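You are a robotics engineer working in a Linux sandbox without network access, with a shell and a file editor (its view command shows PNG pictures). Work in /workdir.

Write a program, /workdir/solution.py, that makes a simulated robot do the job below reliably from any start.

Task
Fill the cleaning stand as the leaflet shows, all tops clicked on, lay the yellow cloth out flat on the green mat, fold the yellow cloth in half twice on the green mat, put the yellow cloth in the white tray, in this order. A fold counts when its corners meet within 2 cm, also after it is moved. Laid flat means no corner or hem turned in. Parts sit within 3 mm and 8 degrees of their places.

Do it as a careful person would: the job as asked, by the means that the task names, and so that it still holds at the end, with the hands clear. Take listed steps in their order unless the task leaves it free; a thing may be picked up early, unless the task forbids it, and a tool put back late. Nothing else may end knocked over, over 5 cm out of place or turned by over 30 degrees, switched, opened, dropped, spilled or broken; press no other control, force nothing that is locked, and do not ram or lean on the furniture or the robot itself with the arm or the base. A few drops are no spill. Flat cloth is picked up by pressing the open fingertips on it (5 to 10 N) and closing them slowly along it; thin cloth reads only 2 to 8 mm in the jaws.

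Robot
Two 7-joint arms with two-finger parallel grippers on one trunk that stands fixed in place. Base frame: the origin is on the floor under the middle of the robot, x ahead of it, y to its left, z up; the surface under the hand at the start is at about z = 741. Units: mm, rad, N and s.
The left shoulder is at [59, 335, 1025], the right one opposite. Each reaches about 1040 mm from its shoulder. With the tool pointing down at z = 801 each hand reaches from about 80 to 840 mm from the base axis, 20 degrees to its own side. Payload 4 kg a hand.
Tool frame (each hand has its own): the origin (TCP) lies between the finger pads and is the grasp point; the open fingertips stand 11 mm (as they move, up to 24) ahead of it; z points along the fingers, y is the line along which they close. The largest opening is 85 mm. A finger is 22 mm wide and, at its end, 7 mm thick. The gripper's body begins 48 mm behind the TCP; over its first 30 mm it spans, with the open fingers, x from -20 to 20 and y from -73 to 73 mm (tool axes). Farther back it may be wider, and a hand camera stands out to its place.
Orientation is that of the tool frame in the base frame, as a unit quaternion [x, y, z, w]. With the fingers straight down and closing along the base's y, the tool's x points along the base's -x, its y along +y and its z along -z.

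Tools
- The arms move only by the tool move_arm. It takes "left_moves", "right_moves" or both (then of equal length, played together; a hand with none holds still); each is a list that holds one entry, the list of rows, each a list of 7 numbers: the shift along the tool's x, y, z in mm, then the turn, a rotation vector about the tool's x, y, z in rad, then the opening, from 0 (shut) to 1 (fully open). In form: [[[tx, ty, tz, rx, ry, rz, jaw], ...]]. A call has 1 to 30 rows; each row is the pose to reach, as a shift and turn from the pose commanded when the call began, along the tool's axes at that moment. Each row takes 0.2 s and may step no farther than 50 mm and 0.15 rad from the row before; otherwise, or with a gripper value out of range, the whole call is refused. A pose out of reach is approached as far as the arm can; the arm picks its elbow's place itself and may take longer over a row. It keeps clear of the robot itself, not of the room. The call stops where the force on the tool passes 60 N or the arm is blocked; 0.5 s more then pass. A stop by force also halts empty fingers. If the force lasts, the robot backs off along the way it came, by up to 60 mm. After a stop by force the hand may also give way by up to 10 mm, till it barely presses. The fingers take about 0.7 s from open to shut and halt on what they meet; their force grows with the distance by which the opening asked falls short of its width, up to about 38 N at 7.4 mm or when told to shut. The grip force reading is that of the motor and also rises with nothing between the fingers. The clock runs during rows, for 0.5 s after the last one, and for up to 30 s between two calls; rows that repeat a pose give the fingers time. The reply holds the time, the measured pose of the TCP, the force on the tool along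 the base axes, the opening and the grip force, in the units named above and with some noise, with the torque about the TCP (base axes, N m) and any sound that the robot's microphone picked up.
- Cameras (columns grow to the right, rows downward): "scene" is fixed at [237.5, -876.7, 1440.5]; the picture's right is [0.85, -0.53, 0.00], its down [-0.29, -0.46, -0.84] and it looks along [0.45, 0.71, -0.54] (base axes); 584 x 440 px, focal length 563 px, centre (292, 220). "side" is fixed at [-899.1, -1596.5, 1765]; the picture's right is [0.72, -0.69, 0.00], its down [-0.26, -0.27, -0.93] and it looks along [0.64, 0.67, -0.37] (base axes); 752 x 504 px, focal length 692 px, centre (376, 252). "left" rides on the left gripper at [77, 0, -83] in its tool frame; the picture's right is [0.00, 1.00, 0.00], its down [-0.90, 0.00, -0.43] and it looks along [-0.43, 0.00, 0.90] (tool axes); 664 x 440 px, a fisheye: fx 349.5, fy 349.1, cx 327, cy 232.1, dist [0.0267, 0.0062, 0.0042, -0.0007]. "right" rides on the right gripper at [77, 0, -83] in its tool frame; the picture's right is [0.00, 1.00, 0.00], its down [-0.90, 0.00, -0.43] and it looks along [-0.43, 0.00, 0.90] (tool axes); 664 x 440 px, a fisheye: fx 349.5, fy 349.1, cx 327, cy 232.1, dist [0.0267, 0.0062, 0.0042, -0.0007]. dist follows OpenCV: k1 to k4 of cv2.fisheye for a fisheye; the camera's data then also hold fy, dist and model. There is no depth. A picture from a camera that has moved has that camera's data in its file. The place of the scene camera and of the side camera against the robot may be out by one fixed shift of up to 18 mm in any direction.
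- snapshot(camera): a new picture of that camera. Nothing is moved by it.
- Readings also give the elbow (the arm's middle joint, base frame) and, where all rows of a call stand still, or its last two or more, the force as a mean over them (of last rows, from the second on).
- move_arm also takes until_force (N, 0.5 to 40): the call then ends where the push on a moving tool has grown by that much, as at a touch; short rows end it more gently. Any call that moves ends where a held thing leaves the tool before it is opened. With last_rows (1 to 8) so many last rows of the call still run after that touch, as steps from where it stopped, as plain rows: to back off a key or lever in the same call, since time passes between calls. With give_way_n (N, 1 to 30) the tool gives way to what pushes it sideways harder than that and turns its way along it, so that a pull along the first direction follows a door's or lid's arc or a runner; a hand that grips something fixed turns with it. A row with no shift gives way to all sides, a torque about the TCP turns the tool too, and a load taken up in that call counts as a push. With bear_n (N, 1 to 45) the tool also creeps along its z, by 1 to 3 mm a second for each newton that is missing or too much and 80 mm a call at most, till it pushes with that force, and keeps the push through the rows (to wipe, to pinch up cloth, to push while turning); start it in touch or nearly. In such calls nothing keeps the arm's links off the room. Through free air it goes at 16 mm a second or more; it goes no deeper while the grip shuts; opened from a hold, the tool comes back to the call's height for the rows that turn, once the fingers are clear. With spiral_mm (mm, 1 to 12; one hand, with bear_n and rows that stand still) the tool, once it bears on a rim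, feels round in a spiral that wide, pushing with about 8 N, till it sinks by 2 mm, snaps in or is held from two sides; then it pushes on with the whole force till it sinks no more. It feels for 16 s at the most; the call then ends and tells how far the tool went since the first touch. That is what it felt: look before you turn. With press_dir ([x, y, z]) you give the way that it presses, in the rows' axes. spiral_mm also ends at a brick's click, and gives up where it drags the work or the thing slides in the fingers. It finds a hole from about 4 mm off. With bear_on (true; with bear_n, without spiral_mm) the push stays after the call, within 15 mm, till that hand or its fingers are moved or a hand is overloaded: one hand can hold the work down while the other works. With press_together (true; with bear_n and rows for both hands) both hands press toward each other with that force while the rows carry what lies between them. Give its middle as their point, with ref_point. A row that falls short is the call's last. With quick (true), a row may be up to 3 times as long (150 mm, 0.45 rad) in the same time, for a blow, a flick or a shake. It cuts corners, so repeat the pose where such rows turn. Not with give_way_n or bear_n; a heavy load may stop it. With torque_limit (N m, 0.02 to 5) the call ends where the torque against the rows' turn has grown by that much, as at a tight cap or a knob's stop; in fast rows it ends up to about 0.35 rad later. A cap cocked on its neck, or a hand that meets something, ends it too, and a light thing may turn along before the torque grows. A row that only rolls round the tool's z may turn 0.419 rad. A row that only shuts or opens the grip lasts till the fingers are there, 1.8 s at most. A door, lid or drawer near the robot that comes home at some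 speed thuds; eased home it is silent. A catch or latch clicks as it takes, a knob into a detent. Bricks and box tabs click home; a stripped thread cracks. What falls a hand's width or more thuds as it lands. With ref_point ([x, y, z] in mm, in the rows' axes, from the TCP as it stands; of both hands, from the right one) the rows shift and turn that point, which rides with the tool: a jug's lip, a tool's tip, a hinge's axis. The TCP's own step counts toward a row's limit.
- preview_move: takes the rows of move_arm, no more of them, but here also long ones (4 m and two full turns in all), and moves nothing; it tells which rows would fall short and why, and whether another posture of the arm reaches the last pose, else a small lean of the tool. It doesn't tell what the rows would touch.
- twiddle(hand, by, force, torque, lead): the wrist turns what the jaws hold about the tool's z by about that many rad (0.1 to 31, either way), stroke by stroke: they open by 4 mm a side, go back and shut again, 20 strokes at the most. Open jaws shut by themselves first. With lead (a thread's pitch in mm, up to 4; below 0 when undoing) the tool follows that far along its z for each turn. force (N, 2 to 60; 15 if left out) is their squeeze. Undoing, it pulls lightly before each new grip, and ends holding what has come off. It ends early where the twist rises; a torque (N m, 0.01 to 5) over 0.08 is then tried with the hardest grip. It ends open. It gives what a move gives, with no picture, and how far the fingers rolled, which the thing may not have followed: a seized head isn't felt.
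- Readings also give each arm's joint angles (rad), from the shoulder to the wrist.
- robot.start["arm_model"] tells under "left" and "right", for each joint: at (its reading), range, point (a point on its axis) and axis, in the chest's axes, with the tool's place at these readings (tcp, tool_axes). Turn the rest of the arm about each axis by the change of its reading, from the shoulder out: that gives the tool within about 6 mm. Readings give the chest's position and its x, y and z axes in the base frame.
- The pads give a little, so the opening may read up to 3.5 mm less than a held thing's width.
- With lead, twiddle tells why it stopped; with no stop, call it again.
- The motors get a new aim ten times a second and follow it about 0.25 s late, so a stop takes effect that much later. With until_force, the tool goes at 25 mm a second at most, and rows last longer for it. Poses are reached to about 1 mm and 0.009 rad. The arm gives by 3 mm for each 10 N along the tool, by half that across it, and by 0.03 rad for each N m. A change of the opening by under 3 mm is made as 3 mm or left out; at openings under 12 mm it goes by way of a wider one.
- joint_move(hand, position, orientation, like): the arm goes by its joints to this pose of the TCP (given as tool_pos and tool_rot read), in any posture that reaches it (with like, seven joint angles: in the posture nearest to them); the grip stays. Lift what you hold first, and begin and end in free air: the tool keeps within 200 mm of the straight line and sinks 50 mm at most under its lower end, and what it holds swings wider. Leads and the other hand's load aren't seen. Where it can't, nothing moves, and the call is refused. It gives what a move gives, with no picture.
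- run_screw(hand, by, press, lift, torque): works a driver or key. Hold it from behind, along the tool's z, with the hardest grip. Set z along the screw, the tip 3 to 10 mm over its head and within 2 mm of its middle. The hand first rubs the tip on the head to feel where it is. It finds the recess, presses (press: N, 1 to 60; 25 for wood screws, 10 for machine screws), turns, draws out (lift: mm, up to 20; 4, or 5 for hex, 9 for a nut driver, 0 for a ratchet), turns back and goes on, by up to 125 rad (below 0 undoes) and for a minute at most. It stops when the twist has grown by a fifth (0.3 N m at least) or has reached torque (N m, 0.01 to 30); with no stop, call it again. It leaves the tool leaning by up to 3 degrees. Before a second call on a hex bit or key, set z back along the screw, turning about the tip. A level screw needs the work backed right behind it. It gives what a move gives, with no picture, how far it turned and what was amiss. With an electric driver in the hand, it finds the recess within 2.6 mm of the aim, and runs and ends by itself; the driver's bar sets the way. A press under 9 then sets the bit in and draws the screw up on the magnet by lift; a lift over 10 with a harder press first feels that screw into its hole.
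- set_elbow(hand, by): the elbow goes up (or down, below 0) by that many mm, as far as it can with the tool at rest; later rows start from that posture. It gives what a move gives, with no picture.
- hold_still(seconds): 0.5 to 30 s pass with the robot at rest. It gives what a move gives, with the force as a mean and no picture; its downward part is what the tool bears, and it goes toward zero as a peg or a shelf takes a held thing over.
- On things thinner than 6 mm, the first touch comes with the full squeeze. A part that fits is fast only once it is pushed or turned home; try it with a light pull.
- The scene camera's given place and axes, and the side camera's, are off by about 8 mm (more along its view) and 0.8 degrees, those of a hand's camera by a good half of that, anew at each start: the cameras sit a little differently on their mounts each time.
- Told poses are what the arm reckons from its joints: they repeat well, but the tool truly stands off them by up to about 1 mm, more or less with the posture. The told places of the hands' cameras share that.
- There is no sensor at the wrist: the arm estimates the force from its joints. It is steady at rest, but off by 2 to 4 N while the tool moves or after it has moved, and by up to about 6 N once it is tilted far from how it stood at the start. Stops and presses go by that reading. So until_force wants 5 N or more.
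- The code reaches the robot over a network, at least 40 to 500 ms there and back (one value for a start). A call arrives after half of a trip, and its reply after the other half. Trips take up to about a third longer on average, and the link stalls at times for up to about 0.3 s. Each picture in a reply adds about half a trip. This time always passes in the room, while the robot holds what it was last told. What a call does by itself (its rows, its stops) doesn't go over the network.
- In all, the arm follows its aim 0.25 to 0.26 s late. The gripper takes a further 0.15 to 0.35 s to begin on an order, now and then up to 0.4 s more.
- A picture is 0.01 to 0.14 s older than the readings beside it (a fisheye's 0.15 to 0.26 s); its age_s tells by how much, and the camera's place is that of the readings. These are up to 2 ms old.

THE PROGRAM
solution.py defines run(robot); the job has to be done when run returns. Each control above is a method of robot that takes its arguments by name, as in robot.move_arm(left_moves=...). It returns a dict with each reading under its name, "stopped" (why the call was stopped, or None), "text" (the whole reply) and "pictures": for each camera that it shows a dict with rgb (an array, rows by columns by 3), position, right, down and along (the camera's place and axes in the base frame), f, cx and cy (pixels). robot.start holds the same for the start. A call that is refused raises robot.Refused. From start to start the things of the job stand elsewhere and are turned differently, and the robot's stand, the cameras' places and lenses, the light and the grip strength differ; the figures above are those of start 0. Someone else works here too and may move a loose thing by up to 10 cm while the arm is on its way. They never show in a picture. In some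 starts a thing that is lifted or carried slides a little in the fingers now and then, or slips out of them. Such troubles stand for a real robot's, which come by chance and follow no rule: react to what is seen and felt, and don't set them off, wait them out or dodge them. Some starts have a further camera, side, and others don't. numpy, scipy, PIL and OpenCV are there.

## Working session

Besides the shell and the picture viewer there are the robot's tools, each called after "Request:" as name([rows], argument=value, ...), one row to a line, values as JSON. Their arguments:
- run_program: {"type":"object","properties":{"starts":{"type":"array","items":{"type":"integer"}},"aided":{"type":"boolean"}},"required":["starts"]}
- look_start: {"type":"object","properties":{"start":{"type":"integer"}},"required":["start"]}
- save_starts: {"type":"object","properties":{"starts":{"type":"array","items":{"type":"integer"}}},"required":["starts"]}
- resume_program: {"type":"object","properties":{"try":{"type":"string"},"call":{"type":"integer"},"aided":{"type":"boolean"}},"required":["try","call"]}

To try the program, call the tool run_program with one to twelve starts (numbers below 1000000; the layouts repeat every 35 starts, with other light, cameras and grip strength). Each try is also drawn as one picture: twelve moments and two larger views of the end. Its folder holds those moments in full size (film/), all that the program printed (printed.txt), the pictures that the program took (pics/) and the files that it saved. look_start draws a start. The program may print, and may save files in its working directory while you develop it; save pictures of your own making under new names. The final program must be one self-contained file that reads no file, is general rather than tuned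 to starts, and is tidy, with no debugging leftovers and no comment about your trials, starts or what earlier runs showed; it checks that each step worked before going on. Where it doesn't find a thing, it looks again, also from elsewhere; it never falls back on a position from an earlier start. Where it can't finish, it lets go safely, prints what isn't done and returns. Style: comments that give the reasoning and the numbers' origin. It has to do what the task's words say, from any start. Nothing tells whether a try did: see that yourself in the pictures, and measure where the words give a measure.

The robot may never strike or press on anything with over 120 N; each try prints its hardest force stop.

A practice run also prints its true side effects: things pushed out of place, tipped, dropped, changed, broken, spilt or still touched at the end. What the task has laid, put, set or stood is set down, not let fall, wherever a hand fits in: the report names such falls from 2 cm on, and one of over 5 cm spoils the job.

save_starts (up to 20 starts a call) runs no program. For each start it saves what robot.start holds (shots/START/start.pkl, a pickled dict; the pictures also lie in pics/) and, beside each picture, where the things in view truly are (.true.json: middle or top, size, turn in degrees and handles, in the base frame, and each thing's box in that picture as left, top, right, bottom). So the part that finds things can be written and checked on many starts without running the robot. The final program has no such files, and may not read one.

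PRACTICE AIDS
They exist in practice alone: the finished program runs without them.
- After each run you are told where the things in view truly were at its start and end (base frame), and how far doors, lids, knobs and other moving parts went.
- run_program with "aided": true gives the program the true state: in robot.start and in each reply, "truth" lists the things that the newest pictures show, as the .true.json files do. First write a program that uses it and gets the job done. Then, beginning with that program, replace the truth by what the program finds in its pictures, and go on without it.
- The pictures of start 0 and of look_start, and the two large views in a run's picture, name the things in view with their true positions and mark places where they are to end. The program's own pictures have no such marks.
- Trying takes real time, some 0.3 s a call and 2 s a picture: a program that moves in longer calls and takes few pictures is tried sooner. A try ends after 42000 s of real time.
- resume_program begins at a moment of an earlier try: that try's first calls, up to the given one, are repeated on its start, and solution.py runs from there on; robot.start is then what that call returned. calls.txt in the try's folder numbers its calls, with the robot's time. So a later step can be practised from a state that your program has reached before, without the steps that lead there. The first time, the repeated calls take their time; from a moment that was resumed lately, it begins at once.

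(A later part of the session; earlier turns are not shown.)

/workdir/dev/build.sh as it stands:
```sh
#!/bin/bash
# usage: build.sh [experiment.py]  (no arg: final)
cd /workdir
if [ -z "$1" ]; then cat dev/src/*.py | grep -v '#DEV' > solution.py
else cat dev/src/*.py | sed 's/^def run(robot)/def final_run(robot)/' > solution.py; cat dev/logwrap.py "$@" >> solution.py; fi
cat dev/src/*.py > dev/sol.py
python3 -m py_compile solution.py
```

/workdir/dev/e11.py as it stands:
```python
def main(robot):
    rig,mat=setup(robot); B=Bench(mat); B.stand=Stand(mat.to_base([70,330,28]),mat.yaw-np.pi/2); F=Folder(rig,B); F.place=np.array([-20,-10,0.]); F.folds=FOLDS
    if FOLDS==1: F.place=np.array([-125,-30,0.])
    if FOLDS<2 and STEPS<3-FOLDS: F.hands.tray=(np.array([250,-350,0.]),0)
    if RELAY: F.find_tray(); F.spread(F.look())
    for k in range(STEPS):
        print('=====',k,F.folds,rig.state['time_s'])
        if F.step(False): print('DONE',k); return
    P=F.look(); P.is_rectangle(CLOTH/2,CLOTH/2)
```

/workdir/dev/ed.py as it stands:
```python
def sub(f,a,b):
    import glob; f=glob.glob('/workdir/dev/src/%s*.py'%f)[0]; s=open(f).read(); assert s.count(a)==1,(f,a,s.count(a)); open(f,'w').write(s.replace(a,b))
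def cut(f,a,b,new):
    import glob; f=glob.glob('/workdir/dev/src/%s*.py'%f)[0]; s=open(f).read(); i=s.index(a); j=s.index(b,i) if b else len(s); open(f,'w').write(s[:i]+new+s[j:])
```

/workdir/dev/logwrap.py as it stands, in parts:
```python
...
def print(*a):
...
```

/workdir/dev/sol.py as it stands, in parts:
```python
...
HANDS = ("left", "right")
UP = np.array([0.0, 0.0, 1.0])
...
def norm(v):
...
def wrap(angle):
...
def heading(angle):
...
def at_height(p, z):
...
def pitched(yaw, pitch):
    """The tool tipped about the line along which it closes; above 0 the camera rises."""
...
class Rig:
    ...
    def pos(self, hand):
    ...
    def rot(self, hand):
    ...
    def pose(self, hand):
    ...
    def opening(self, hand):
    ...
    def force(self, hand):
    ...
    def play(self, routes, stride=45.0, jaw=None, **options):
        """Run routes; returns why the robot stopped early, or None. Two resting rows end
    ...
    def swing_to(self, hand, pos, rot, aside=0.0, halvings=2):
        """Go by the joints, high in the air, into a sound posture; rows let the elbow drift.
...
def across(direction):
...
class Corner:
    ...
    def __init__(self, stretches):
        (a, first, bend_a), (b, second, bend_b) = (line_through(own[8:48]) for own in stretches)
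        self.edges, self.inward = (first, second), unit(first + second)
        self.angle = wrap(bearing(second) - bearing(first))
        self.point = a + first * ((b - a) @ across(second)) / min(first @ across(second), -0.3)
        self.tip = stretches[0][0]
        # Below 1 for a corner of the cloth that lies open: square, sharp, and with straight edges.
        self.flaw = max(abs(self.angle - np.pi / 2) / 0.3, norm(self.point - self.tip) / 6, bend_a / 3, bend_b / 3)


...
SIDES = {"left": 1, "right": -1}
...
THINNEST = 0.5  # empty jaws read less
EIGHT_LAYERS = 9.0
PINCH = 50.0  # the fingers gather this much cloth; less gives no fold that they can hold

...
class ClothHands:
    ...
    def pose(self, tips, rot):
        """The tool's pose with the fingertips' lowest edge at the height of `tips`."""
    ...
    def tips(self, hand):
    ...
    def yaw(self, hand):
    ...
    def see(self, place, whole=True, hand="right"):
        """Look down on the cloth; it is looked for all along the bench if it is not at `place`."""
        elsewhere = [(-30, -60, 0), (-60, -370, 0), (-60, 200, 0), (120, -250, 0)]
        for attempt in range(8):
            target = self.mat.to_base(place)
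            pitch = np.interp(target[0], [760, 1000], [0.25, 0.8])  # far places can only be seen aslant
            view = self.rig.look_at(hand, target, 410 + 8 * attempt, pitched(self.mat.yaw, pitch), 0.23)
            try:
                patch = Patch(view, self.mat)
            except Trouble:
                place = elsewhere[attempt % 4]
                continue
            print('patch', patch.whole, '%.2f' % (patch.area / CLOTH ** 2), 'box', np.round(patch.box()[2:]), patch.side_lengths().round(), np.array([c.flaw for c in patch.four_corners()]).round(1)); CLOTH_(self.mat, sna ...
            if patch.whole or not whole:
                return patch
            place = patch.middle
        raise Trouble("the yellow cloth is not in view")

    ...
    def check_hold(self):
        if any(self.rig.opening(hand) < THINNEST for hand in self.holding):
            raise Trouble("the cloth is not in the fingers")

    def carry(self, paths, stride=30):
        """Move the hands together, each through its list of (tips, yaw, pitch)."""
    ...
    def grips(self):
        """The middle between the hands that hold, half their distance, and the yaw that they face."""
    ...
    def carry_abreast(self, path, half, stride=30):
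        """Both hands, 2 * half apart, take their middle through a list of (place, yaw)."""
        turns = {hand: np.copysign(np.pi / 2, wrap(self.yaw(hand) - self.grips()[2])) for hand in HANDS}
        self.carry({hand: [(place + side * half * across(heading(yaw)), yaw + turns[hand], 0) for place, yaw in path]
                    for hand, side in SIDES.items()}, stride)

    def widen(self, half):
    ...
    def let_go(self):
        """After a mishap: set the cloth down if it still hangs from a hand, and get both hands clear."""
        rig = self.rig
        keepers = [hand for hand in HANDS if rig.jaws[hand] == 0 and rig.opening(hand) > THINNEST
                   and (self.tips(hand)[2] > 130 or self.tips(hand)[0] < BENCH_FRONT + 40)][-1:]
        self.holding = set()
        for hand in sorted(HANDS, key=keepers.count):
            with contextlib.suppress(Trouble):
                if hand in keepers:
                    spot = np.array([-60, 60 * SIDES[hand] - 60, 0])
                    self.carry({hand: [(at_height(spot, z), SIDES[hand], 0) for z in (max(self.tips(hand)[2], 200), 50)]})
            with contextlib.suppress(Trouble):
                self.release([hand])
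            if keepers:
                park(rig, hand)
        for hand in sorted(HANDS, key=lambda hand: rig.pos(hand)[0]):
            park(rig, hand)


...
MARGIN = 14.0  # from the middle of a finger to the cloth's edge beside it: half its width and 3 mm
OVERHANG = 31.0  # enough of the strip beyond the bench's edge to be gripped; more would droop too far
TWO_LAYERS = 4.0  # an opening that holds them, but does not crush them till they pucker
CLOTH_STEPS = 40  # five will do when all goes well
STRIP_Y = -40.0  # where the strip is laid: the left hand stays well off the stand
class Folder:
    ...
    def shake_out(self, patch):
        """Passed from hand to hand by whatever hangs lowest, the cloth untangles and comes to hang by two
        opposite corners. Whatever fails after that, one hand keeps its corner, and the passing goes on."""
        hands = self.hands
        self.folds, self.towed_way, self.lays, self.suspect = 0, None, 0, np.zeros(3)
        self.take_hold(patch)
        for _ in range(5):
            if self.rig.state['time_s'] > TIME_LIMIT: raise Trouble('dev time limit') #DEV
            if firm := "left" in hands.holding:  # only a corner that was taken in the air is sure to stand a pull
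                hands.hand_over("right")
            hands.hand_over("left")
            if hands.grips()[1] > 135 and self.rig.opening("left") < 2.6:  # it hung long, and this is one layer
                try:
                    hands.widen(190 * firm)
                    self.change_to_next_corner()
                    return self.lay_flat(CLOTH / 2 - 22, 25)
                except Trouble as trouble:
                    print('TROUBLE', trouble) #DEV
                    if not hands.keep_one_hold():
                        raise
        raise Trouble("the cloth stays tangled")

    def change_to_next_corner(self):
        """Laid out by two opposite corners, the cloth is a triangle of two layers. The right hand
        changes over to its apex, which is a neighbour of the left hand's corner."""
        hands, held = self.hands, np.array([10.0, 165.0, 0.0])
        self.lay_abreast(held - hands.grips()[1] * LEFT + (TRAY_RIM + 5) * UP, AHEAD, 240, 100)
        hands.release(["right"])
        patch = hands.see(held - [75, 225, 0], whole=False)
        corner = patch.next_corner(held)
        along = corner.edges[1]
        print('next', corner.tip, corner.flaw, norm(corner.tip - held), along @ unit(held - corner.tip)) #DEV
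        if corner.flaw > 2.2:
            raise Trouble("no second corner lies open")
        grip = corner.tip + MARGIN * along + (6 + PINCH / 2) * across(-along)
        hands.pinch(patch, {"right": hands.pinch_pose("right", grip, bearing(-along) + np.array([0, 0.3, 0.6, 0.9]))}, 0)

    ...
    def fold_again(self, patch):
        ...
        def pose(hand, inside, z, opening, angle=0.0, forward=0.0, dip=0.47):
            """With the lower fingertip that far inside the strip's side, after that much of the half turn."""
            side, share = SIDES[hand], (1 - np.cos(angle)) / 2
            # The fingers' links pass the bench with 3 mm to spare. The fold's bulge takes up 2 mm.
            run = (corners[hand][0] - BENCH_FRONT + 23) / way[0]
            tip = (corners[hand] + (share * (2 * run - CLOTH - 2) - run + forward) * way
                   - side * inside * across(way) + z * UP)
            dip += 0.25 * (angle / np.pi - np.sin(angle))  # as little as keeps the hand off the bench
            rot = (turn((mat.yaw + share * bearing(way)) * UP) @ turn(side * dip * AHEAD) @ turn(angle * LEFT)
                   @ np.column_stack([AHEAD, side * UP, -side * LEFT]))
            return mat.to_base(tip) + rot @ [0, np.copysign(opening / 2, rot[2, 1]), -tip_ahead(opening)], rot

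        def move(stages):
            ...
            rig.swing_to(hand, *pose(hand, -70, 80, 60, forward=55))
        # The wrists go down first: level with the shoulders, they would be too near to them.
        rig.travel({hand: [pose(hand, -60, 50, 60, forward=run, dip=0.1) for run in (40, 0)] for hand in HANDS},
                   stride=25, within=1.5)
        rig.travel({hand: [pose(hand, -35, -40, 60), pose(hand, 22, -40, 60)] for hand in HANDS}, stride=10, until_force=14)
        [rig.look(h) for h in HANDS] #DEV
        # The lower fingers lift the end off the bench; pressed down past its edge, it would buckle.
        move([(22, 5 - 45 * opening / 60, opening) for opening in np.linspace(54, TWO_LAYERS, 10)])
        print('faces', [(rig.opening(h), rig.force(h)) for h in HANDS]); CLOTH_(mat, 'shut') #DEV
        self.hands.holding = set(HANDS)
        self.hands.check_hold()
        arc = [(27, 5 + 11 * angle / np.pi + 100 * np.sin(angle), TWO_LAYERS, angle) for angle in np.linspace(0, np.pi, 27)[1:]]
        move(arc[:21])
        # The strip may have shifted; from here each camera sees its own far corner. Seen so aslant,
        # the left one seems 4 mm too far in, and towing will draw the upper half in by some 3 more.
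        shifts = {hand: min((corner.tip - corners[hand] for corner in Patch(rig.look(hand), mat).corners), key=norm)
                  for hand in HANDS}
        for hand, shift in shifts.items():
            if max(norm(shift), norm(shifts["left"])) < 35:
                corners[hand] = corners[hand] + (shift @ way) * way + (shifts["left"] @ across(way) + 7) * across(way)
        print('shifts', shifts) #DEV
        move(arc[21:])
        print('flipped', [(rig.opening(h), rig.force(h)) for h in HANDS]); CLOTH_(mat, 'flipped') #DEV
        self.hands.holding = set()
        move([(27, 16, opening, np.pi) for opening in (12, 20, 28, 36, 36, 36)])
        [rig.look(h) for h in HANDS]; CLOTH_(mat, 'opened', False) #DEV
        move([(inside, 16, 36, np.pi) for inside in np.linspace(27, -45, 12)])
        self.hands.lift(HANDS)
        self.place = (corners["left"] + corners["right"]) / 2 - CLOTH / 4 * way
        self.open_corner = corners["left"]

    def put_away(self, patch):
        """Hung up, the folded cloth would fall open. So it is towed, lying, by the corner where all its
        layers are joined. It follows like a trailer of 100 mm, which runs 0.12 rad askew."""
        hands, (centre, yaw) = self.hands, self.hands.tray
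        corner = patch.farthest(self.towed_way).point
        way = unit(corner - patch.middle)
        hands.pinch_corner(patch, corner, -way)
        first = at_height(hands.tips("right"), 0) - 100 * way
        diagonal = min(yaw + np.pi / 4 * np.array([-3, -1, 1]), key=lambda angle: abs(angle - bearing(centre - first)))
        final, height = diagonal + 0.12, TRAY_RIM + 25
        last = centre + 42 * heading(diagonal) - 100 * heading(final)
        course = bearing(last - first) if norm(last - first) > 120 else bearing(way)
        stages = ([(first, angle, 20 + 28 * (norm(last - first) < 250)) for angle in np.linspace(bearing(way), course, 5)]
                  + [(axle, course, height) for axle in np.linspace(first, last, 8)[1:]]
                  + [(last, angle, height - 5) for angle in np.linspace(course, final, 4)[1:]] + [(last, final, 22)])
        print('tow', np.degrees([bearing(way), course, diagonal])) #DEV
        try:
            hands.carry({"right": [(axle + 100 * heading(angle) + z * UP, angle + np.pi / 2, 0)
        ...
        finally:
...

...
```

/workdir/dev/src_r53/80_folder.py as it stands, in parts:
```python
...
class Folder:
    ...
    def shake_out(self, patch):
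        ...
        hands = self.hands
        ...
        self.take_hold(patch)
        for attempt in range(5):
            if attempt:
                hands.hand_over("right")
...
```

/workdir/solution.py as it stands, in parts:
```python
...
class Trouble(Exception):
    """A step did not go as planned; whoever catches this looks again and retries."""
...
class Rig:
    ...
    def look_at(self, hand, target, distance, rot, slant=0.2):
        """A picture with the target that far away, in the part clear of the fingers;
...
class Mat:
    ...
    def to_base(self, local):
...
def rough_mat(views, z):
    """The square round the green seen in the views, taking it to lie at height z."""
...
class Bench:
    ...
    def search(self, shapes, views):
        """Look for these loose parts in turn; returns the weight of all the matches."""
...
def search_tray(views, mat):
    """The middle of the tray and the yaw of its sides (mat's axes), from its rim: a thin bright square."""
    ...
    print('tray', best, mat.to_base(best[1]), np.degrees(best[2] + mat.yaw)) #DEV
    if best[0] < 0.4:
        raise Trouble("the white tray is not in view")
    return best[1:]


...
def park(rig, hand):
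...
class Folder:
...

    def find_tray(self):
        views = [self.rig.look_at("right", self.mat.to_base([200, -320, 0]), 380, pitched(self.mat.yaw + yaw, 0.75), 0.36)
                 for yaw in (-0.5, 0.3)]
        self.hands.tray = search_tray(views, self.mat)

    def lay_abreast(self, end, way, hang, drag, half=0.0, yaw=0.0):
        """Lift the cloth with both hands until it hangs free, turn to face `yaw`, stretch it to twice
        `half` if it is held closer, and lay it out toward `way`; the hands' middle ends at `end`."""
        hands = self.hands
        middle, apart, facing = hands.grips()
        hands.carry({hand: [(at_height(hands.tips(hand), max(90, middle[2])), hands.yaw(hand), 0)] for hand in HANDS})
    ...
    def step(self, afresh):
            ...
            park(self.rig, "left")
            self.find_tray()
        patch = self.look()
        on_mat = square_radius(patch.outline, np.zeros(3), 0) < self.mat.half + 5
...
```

```bash
cd /workdir && python3 - <<'E'
import sys; sys.path.insert(0,'dev')
from ed import *
sub('75',"""        turns = {hand: np.copysign(np.pi / 2, wrap(self.yaw(hand) - self.grips()[2])) for hand in HANDS}
        self.carry({hand: [(place + side * half * across(heading(yaw)), yaw + turns[hand], 0) for place, yaw in path]
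                    for hand, side in SIDES.items()}, stride)
""","""        paths = {}
        for hand, side in SIDES.items():
            askew = wrap(self.yaw(hand) - self.grips()[2])  # on the way, the pads come in line with the cloth
            turns = np.linspace(askew, np.copysign(np.pi / 2, askew), len(path))
            paths[hand] = [(place + side * half * across(heading(yaw)), yaw + own, 0) for (place, yaw), own in zip(path, turns)]
        self.carry(paths, stride)
""")
sub('75',"EIGHT_LAYERS = 9.0\n","")
sub('80',"TWO_LAYERS = 4.0  # an opening that holds them, but does not crush them till they pucker\n","")
sub('75',"PINCH = 50.0","TWO_LAYERS, EIGHT_LAYERS = 3.0, 5.0  # openings that hold them with about 3 and 13 N; crushed, they would pucker\nPINCH = 50.0")
sub('75',"""        if any(self.rig.opening(hand) < THINNEST for hand in self.holding):
""","""        if any(self.rig.opening(hand) < THINNEST or self.rig.state[hand + "_gripper_force"] < 0.6 for hand in self.holding):
""")
sub('75',"410 + 8 * attempt","435 + 10 * attempt")
sub('75',"""                    self.carry({hand: [(at_height(spot, z), SIDES[hand], 0) for z in (max(self.tips(hand)[2], 200), 50)]})
""","""                    rig.play({hand: [(rig.pos(hand) + max(200 - self.tips(hand)[2], 0) * UP, rig.rot(hand))]})
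                    rig.swing_to(hand, *self.pose(at_height(spot, 250), pitched(self.mat.yaw + SIDES[hand], 0)))
                    self.carry({hand: [(at_height(spot, 50), SIDES[hand], 0)]})
""")
cut('80',"        move(arc[:21])\n","        print('flipped'","        move(arc)\n")
sub('80',"""            # The fingers' links pass the bench with 3 mm to spare. The fold's bulge takes up 2 mm.
""","""            # The fingers' links pass the bench with 3 mm to spare. The new fold's bulge takes up
            # 2 mm, and when the end is let go its stiffer right side draws it over by 6.
""")
sub('80',"- side * inside * across(way) + z * UP)","+ (6 * share - side * inside) * across(way) + z * UP)")
sub('80',"OVERHANG = 31.0","OVERHANG = 26.5")
sub('80',"print('faces', [(rig.opening(h), rig.force(h)) for h in HANDS])","print('faces', [(rig.opening(h), rig.state[h + '_gripper_force']) for h in HANDS])")
sub('70',"norm(self.point - self.tip) / 6, bend_a / 3, bend_b / 3)","norm(self.point - self.tip) / 8.5, max(bend_a, bend_b) / 2.4)")
sub('80',"""        if corner.flaw > 2.2:
""","""        if corner.flaw > 2 + attempt / 2:  # if no better one comes, a blunt one has to do
""")
sub('80',"def change_to_next_corner(self):","def change_to_next_corner(self, attempt):")
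sub('80',"self.change_to_next_corner()","self.change_to_next_corner(attempt)")
sub('80',"        for _ in range(5):\n            if self.rig.state","        for attempt in range(5):\n            if self.rig.state")
sub('80',"last = centre + 42 * heading","last = centre + 34 * heading")
E
cat dev/src/90_main.py dev/src/30_mat.py dev/e20.py; cat dev/cs.py
```

```text
# ---------------------------------------------------------------- the whole job

def find_mat(rig):
    """Find the mat, and calibrate both hand cameras on it from several sides."""
    bench_z = 741.0  # as given; the fit finds the true height
    park(rig, "right")
    mat = rough_mat([rig.look_at("left", np.array([600, 0, bench_z]), 420, pitched(-0.6, 0.3))], bench_z)
    views = []
    for hand, side in (("left", 1), ("right", -1)):
        for distance, yaw, lean in ((370, -2.2, 0.2), (290, -1.2, 0.35), (390, 0, 0.1), (250, 0, 0.4), (330, 1.2, 0.1)):
            target = mat.centre + [-40, 50 * side, 0]
            out = rig.arms[hand].outward(target)
            views.append(rig.look_at(hand, target, distance, tool_rot(out + side * yaw, lean * heading(out))))
            mat = rough_mat(views, bench_z) if len(views) > 2 else mat
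        park(rig, hand)
    mat, rig.mounts = calibrate(views, mat)
    rig.wall_y = min(mat.to_base([x, WALL, 0])[1] for x in (-450, -150))
    # The left hand does the fine work: close views of one edge pin its camera down at that range.
    edge = mat.to_base([-mat.half, 0, 0])
    for yaw in (2.0, 0.0, -2.0):
        rig.swing_to("left", edge + 170 * UP, tool_rot(rig.arms["left"].outward(edge) + yaw))
        rig.go("left", edge + 65 * UP)
        views.append(rig.look("left"))
        rig.go("left", edge + 170 * UP, within=10)
    mat, rig.mounts = calibrate(views, mat)
    print('mat', mat.centre, np.degrees(mat.yaw), mat.half * 2, *[m * [1, 1, 1, 57, 57, 57, 100] for m in rig.mounts.values()], np.median(abs(calibrate.fit.fun))); SAVE(mat, rig.mounts) #DEV
    return mat



def run(robot):
    rig = Rig(robot)
    to_do = ["fill the cleaning stand", "spread, fold and put away the yellow cloth"]
    try:
        bench = Bench(find_mat(rig))
        Fitter(rig, bench).fill()
        to_do.pop(0)
        print('STAND DONE') #DEV
        Folder(rig, bench).finish()
        print("Done.")
    except Trouble as trouble:
        print(f"Not done: {'; '.join(to_do)}. Reason: {trouble}.")
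    for hand in HANDS:
        with contextlib.suppress(Trouble):
            park(rig, hand)
# ---------------------------------------------------------------- mat and camera calibration

MAT_THICKNESS = 2.0
# The workplace, from the middle of the mat in the mat's axes: the bench's front and left
# edges, the wall beside it (found by touch), and the nearest that the leaflet stands.
BENCH_FRONT, BENCH_LEFT, WALL, LEAFLET = -244.0, 528.0, 551.0, 210.0


class Mat:
    """The green mat. Its axes (x away from the robot, y to the left) are the bench's."""

    def __init__(self, x, y, z, yaw, side):
        self.centre = np.array([x, y, z])
        self.z, self.bench_z, self.yaw, self.half = z, z - MAT_THICKNESS, yaw, side / 2
        self.rot = turn(UP * yaw)

    def to_base(self, local):
        return self.centre + np.asarray(local, float) @ self.rot.T

    def to_local(self, point):
        return (np.asarray(point, float) - self.centre) @ self.rot

    def ground(self, point):
        return self.z if np.abs(self.to_local(point)[:2]).max() < self.half else self.bench_z


def green(view):
    return view.hued(115, 165, 0.2)


def rough_mat(views, z):
    """The square round the green seen in the views, taking it to lie at height z."""
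    points = [view.on_plane(outline(found[0]), z)[:, :2]
              for view in views if (found := blobs(green(view), 8000))]
    if not points:
        raise Trouble("the green mat is not in view")
    (x, y), size, degrees = cv2.minAreaRect(np.vstack(points).astype(np.float32))
    return Mat(x, y, z, wrap(4 * np.radians(degrees)) / 4, max(size))


def mat_edge_pixels(view, mat, search):
    """Where green meets grey near the mat's expected edges: pixels and edge numbers."""
    along = np.linspace(25 - mat.half, mat.half - 25, 40)  # the corners are rounded
    sides = np.repeat(np.arange(4), len(along))
    out = np.array([heading(side * np.pi / 2) for side in sides])
    edge = out * mat.half + np.cross(UP, out) * np.tile(along, 4)[:, None]
    pixels = view.project(mat.to_base(edge))
    across = unit(view.project(mat.to_base(edge + out)) - pixels)
    offsets = np.arange(-search - 4, search + 4.1, 0.5)
    colours = sample(view.colour, pixels[:, None] + across[:, None] * offsets[:, None])
    greenness = 0.7 * colours[..., 1] - colours[..., 0]
    shift, _ = peak_offsets(-ndimage.gaussian_filter1d(greenness, 2.0, axis=1, order=1), offsets)
    pixels = pixels + across * shift[:, None]
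    inner, outer = pixels - 4 * across, pixels + 4 * across
    clean = (view.inside(pixels, 6) & (sample(green(view).astype(np.float32), inner) > 0.9)
             & (sample(view.saturation, outer) < 0.15) & (sample(view.value, outer) > 0.6))
    return pixels[clean], sides[clean]


def finger_edges(opening):
    """Straight outline edges of the fully open pads, as (start, end, outward) in tool axes:
    each pad's far edge, the inner edge of its tip, and the near edge of its tip."""
    # The pad is 22 mm wide with rounded corners, and ends 11 mm ahead of the TCP.
    far, near, tip, half = -10.4, 8.8, 11.0, opening / 2
    edges = np.array([[[far, half, -15], [far, half, 6], [-1, -1, 0]],
                      [[-7, half, tip], [7, half, tip], [0, -1, 1]],
                      [[near, half + 1, tip], [near, half + 5, tip], [1, 0, 1]]])
    return np.vstack([edges, edges * [1, -1, 1]])


def finger_edge_pixels(views, search):
    """Pixels on each of finger_edges. The fingers stay put in one hand's pictures,
    so the median picture shows them on an even ground."""
    view = views[0]
    image = np.median([v.colour[..., 1] for v in views], axis=0)
    offsets, found = np.arange(-search, search + 0.1, 0.5), []
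    for start, end, outward in finger_edges(view.opening):
        points = np.linspace(start, end, 10)
        pixels = view.project_tool(points)
        across = unit(pixels[-1] - pixels[0])[::-1] * [1, -1]
        across *= np.sign(across @ (view.project_tool(points[5] + outward) - pixels[5]))
        profiles = np.log(0.1 + sample(image, pixels[:, None] + across * offsets[:, None]))
        shift, _ = peak_offsets(ndimage.gaussian_filter1d(profiles, 2.0, axis=1, order=1), offsets)
        found.append(pixels + across * shift[:, None])
    return found


def calibrate(views, mat):
    """Fit the mat and both cameras so that its edges and the fingers agree in all views."""
    numbers = np.r_[mat.centre, mat.yaw, 2 * mat.half, np.zeros(14)]
    # A hand camera sits about 4.5 mm and 0.008 rad off its told place; 1 % for the lens.
    expected = np.tile([4.5] * 3 + [0.008] * 3 + [0.01], 2)
    by_hand = [[view for view in views if view.hand == hand] for hand in HANDS]

    def apply(values):
        mounts = dict(zip(HANDS, values[5:].reshape(2, 7)))
        for view in views:
            view.remount(mounts[view.hand])
        return Mat(*values[:5]), mounts

    def misfit(values, edges, fingers):
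        trial, errors = apply(values)[0], []
        for view, (pixels, sides) in zip(views, edges):
            out = np.column_stack([np.cos(sides * np.pi / 2), np.sin(sides * np.pi / 2)])
            seen, eye = trial.to_local(view.on_plane(pixels, trial.z)), trial.to_local(view.pos)
            # From beyond an edge, the green ends at the foot of the mat's side.
            side_face = np.maximum(out @ eye[:2] - trial.half, 0) * MAT_THICKNESS / eye[2]
            error = np.sum(seen[:, :2] * out, axis=1) - trial.half - side_face
            errors.append(error * view.focal[0] * eye[2] / np.sum((seen - eye) ** 2, axis=1))
        for (view, *_), found in zip(by_hand, fingers):
            for edge, pixels in zip(finger_edges(view.opening), found):
                start, end = view.tool_pos + edge[:2] @ view.tool_rot.T - view.pos
                errors.append(2 * view.focal[0] * view.rays(pixels) @ unit(np.cross(start, end)))
        return np.concatenate(errors + [4 * values[5:] / expected])

    for search, finger_search in ((30, 0), (8, 0), (4, 12), (3, 3)):
        mat = apply(numbers)[0]
        edges = [mat_edge_pixels(view, mat, search) for view in views]
        fingers = [finger_edge_pixels(own, finger_search) for own in by_hand if finger_search]
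        fit = least_squares(misfit, numbers, args=(edges, fingers), loss="soft_l1",
                            x_scale=np.r_[1, 1, 1, 0.003, 1, expected / 4])
        numbers = fit.x
    if len(fit.fun) < 400 or np.median(np.abs(fit.fun)) > 1.0:
        raise Trouble("the mat's edges do not agree between the views")
    calibrate.fit = fit #DEV
    return apply(numbers)


TIME_LIMIT=1750
def main(robot): final_run(robot)
import sys,glob,re
# cs.py RUN : one-line story of the cloth stage
for d in sorted(glob.glob('/workdir/runs/%03d_start*'%int(sys.argv[1])),key=lambda d:int(d.split('start')[1])):
    o=[]
    for l in open(d+'/debug.txt'):
        m=re.match(r'\[(\d+)\|p(\d+)\] (.*)',l)
        if not m:
            if 'Error' in l or 'Trouble:' in l: o.append('EXC '+l.strip()[-60:])
            continue
        p,t=int(m[2])-1,m[3].replace('np.float64',''); w=t.split()
        if w[0]=='=====': o.append('|')
        elif w[0]=='patch': o.append('%s#%d'%(w[2][1:] if w[2][0]=='0' else w[2],p))
        elif w[0]=='shut': o.append(w[1][0]+w[-1])
        elif w[0]=='pinched': o.append('P'+'/'.join(re.findall(r"', ([\d.]+),",t)))
        elif w[0]=='edge': o.append('E'+w[2])
        elif w[0]=='faces': o.append('F'+'/'.join(re.findall(r"\(([\d.]+), array",t)))
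        elif w[0]=='overhangs': o.append('oh'+'/'.join('%.0f'%float(x) for x in re.findall(r"-?[\d.]+",t)))
        elif w[0]=='rectangle?': o.append('R('+','.join('%.0f'%float(x) if abs(float(x))>1.01 else x[:4] for x in re.findall(r"-?[\d.]+",t))+')')
        elif w[:2]==['in','tray']: o.append('in%.0f'%float(w[2]))
        elif w[0]=='DEPTH': o.append('d'+w[1])
        elif w[0]=='overhang': o.append('oh%.0f'%float(w[1]))
        elif w[0]=='chord': o.append('c%.0f'%float(w[1]))
        elif w[0]=='facing': o.append('f'+w[1])
        elif w[0]=='STAND': o=['stand(%d troubles)'%sum(x[0]=='!' for x in o)]
        elif w[0]=='Not': o.append('NOT:'+t[-40:])
        elif w[0] in('FLAT','DONE','Done.'): o.append(w[0])
        elif w[0]=='TROUBLE': o.append('!('+t[8:][-38:]+')')
    print(d.split('start')[1]+':',' '.join(o))
```

```bash
cd /workdir && python3 - <<'E'
import sys; sys.path.insert(0,'dev')
from ed import *
cut('80',"    def find_tray(self):","    def lay_abreast",'''    def find_tray(self):
        """Look from two sides, and from more if that doesn't show it."""
        views = []
        for x, y, yaw in ((200, -320, -0.5), (200, -320, 0.3), (100, -430, -0.9), (260, -200, 0.0)):
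            views.append(self.rig.look_at("right", self.mat.to_base([x, y, 0]), 380, pitched(self.mat.yaw + yaw, 0.75), 0.36))
            if len(views) > 1 and (tray := search_tray(views, self.mat)):
                return tray
        raise Trouble("the white tray is not in view")

''')
sub('80',"            self.find_tray()\n","            self.hands.tray = self.find_tray()\n")
sub('70',"""    if best[0] < 0.4:
        raise Trouble("the white tray is not in view")
    return best[1:]
""","""    return best[1:] if best[0] > 0.4 else None  # that share of the rim has to show
""")
sub('90','''def find_mat(rig):
    """Find the mat, and calibrate both hand cameras on it from several sides."""
    bench_z = 741.0  # as given; the fit finds the true height
    park(rig, "right")
    mat = rough_mat([rig.look_at("left", np.array([600, 0, bench_z]), 420, pitched(-0.6, 0.3))], bench_z)
''','''def survey_mat(rig, x, y):
    """Look for the mat round that place, and calibrate both hand cameras on it from several sides."""
    bench_z = 741.0  # as given; the fit finds the true height
    park(rig, "right")
    mat = rough_mat([rig.look_at("left", np.array([x, y, bench_z]), 420, pitched(-0.6, 0.3))], bench_z)
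''')
sub('90','''    return mat



def run''','''    return mat


def find_mat(rig):
    """First straight ahead, then elsewhere on the bench."""
    for x, y in ((600, 0), (620, 200), (600, -180), (760, 60)):
        with contextlib.suppress(Trouble):
            return survey_mat(rig, x, y)
    raise Trouble("the green mat is not in view")


def run''')
E
sed -i 's/F.find_tray(); F.spread/F.hands.tray=F.find_tray(); F.spread/' dev/e11.py
python3 - <<'E'
s=open('/workdir/dev/cs.py').read()
s=s.replace("""'/'.join(re.findall(r"\\(([\\d.]+), array",t))""","""'/'.join(a+':'+b for a,b in re.findall(r"\\(([\\d.]+), ([\\d.-]*)",t))""")
s=s.replace("        elif w[0]=='shut':","""        elif w[0]=='CLOTH' and w[1][0]=='[' and float(t.split(']]')[1].split()[0].replace('None','1'))<0.31:
            import numpy as np,ast; C=np.array(ast.literal_eval(re.search(r'\\[\\[.*\\]\\]',t).group())); sp=max(np.linalg.norm(a-b) for a in C for b in C)
            if sp<60: o.append('S%.0f'%sp)
        elif w[0]=='shut':""")
open('/workdir/dev/cs.py','w').write(s)
E
dev/build.sh dev/e20.py; python3 -m pyflakes solution.py | head; cd dev; timeout 500 python3 t_m1.py 2>&1 | tail -5
```

```text
    return self._map_async(func, iterable, mapstar, chunksize).get()
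           ~~~~~~~~~~~~~~~~~~~~~~~~~~~~~~~~~~~~~~~~~~~~~~~~~~~~~~~^^
    raise self._value
KeyError: 'right_gripper_force'
python3.13: No module named pyflakes
```

```bash
cd /workdir/dev && grep -n "_opening" mock.py | head -3; sed -i "0,/h+'_opening'/s//h+'_gripper_force']=5; s[h+'_opening'/" mock.py; grep -n "_gripper_force" mock.py | cut -c1-400
```

```text
12:            d.update({h+'_tool_pos':p,h+'_tool_rot':Rotation.from_matrix(r).as_quat(),h+'_joint angles':s.q[h].copy(),h+'_opening':max(s.jaw[h],2.3),h+'_contact_force':np.zeros(3)})
12:            d.update({h+'_tool_pos':p,h+'_tool_rot':Rotation.from_matrix(r).as_quat(),h+'_joint angles':s.q[h].copy(),h+'_gripper_force']=5; s[h+'_opening':max(s.jaw[h],2.3),h+'_contact_force':np.zeros(3)})
```

```bash
cd /workdir/dev && sed -i "s/h+'_gripper_force'\]=5; s\[h+'_opening'/h+'_gripper_force':5,h+'_opening'/" mock.py; timeout 550 python3 t_m1.py 2>&1 | tail -12 | cut -c1-220
```

```text
23 gap 206 | gap 133 | gap 185 | gap 106@72/100 j4 2.33 2.44 j6 1.13..1.67 j7 2.5 2.4
24 gap 188 | gap 135 | gap 167 | gap 106@72/100 j4 2.18 2.28 j6 1.13..1.72 j7 2.7 2.4
25 gap 141 | r's way | gap 118 | gap 106@72/100 j4 2.13 1.97 j6 1.02..1.69 j7 2.7 2.8
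26 gap 208 | gap 135 | gap 169 | gap 106@72/100 j4 2.17 2.37 j6 1.14..1.68 j7 2.6 2.4
27 gap 188 | r's way | gap 144 | gap 106@72/100 j4 2.23 2.18 j6 1.05..1.66 j7 2.6 2.5
28 gap 212 | gap 144 | gap 175 | gap 106@72/100 j4 2.18 2.27 j6 0.97..1.70 j7 2.5 2.7
29 gap 215 | gap 150 | gap 198 | gap 106@72/100 j4 2.35 2.53 j6 1.11..1.66 j7 2.5 2.4
30 gap 210 | gap 137 | gap 182 | gap 106@72/100 j4 2.48 2.39 j6 1.06..1.66 j7 2.4 2.4
31 gap 201 | gap 126 | gap 178 | gap 106@72/100 j4 2.35 2.36 j6 1.10..1.66 j7 2.5 2.4
32 gap 164 | r's way | gap 124 | gap 106@72/100 j4 2.28 2.04 j6 1.01..1.73 j7 2.6 2.7
33 gap 197 | gap 121 | gap 157 | gap 106@72/100 j4 2.44 2.31 j6 1.03..1.69 j7 2.5 2.5
34 gap 210 | gap 143 | gap 167 | gap 106@72/100 j4 2.49 2.32 j6 1.00..1.67 j7 2.3 2.6
```

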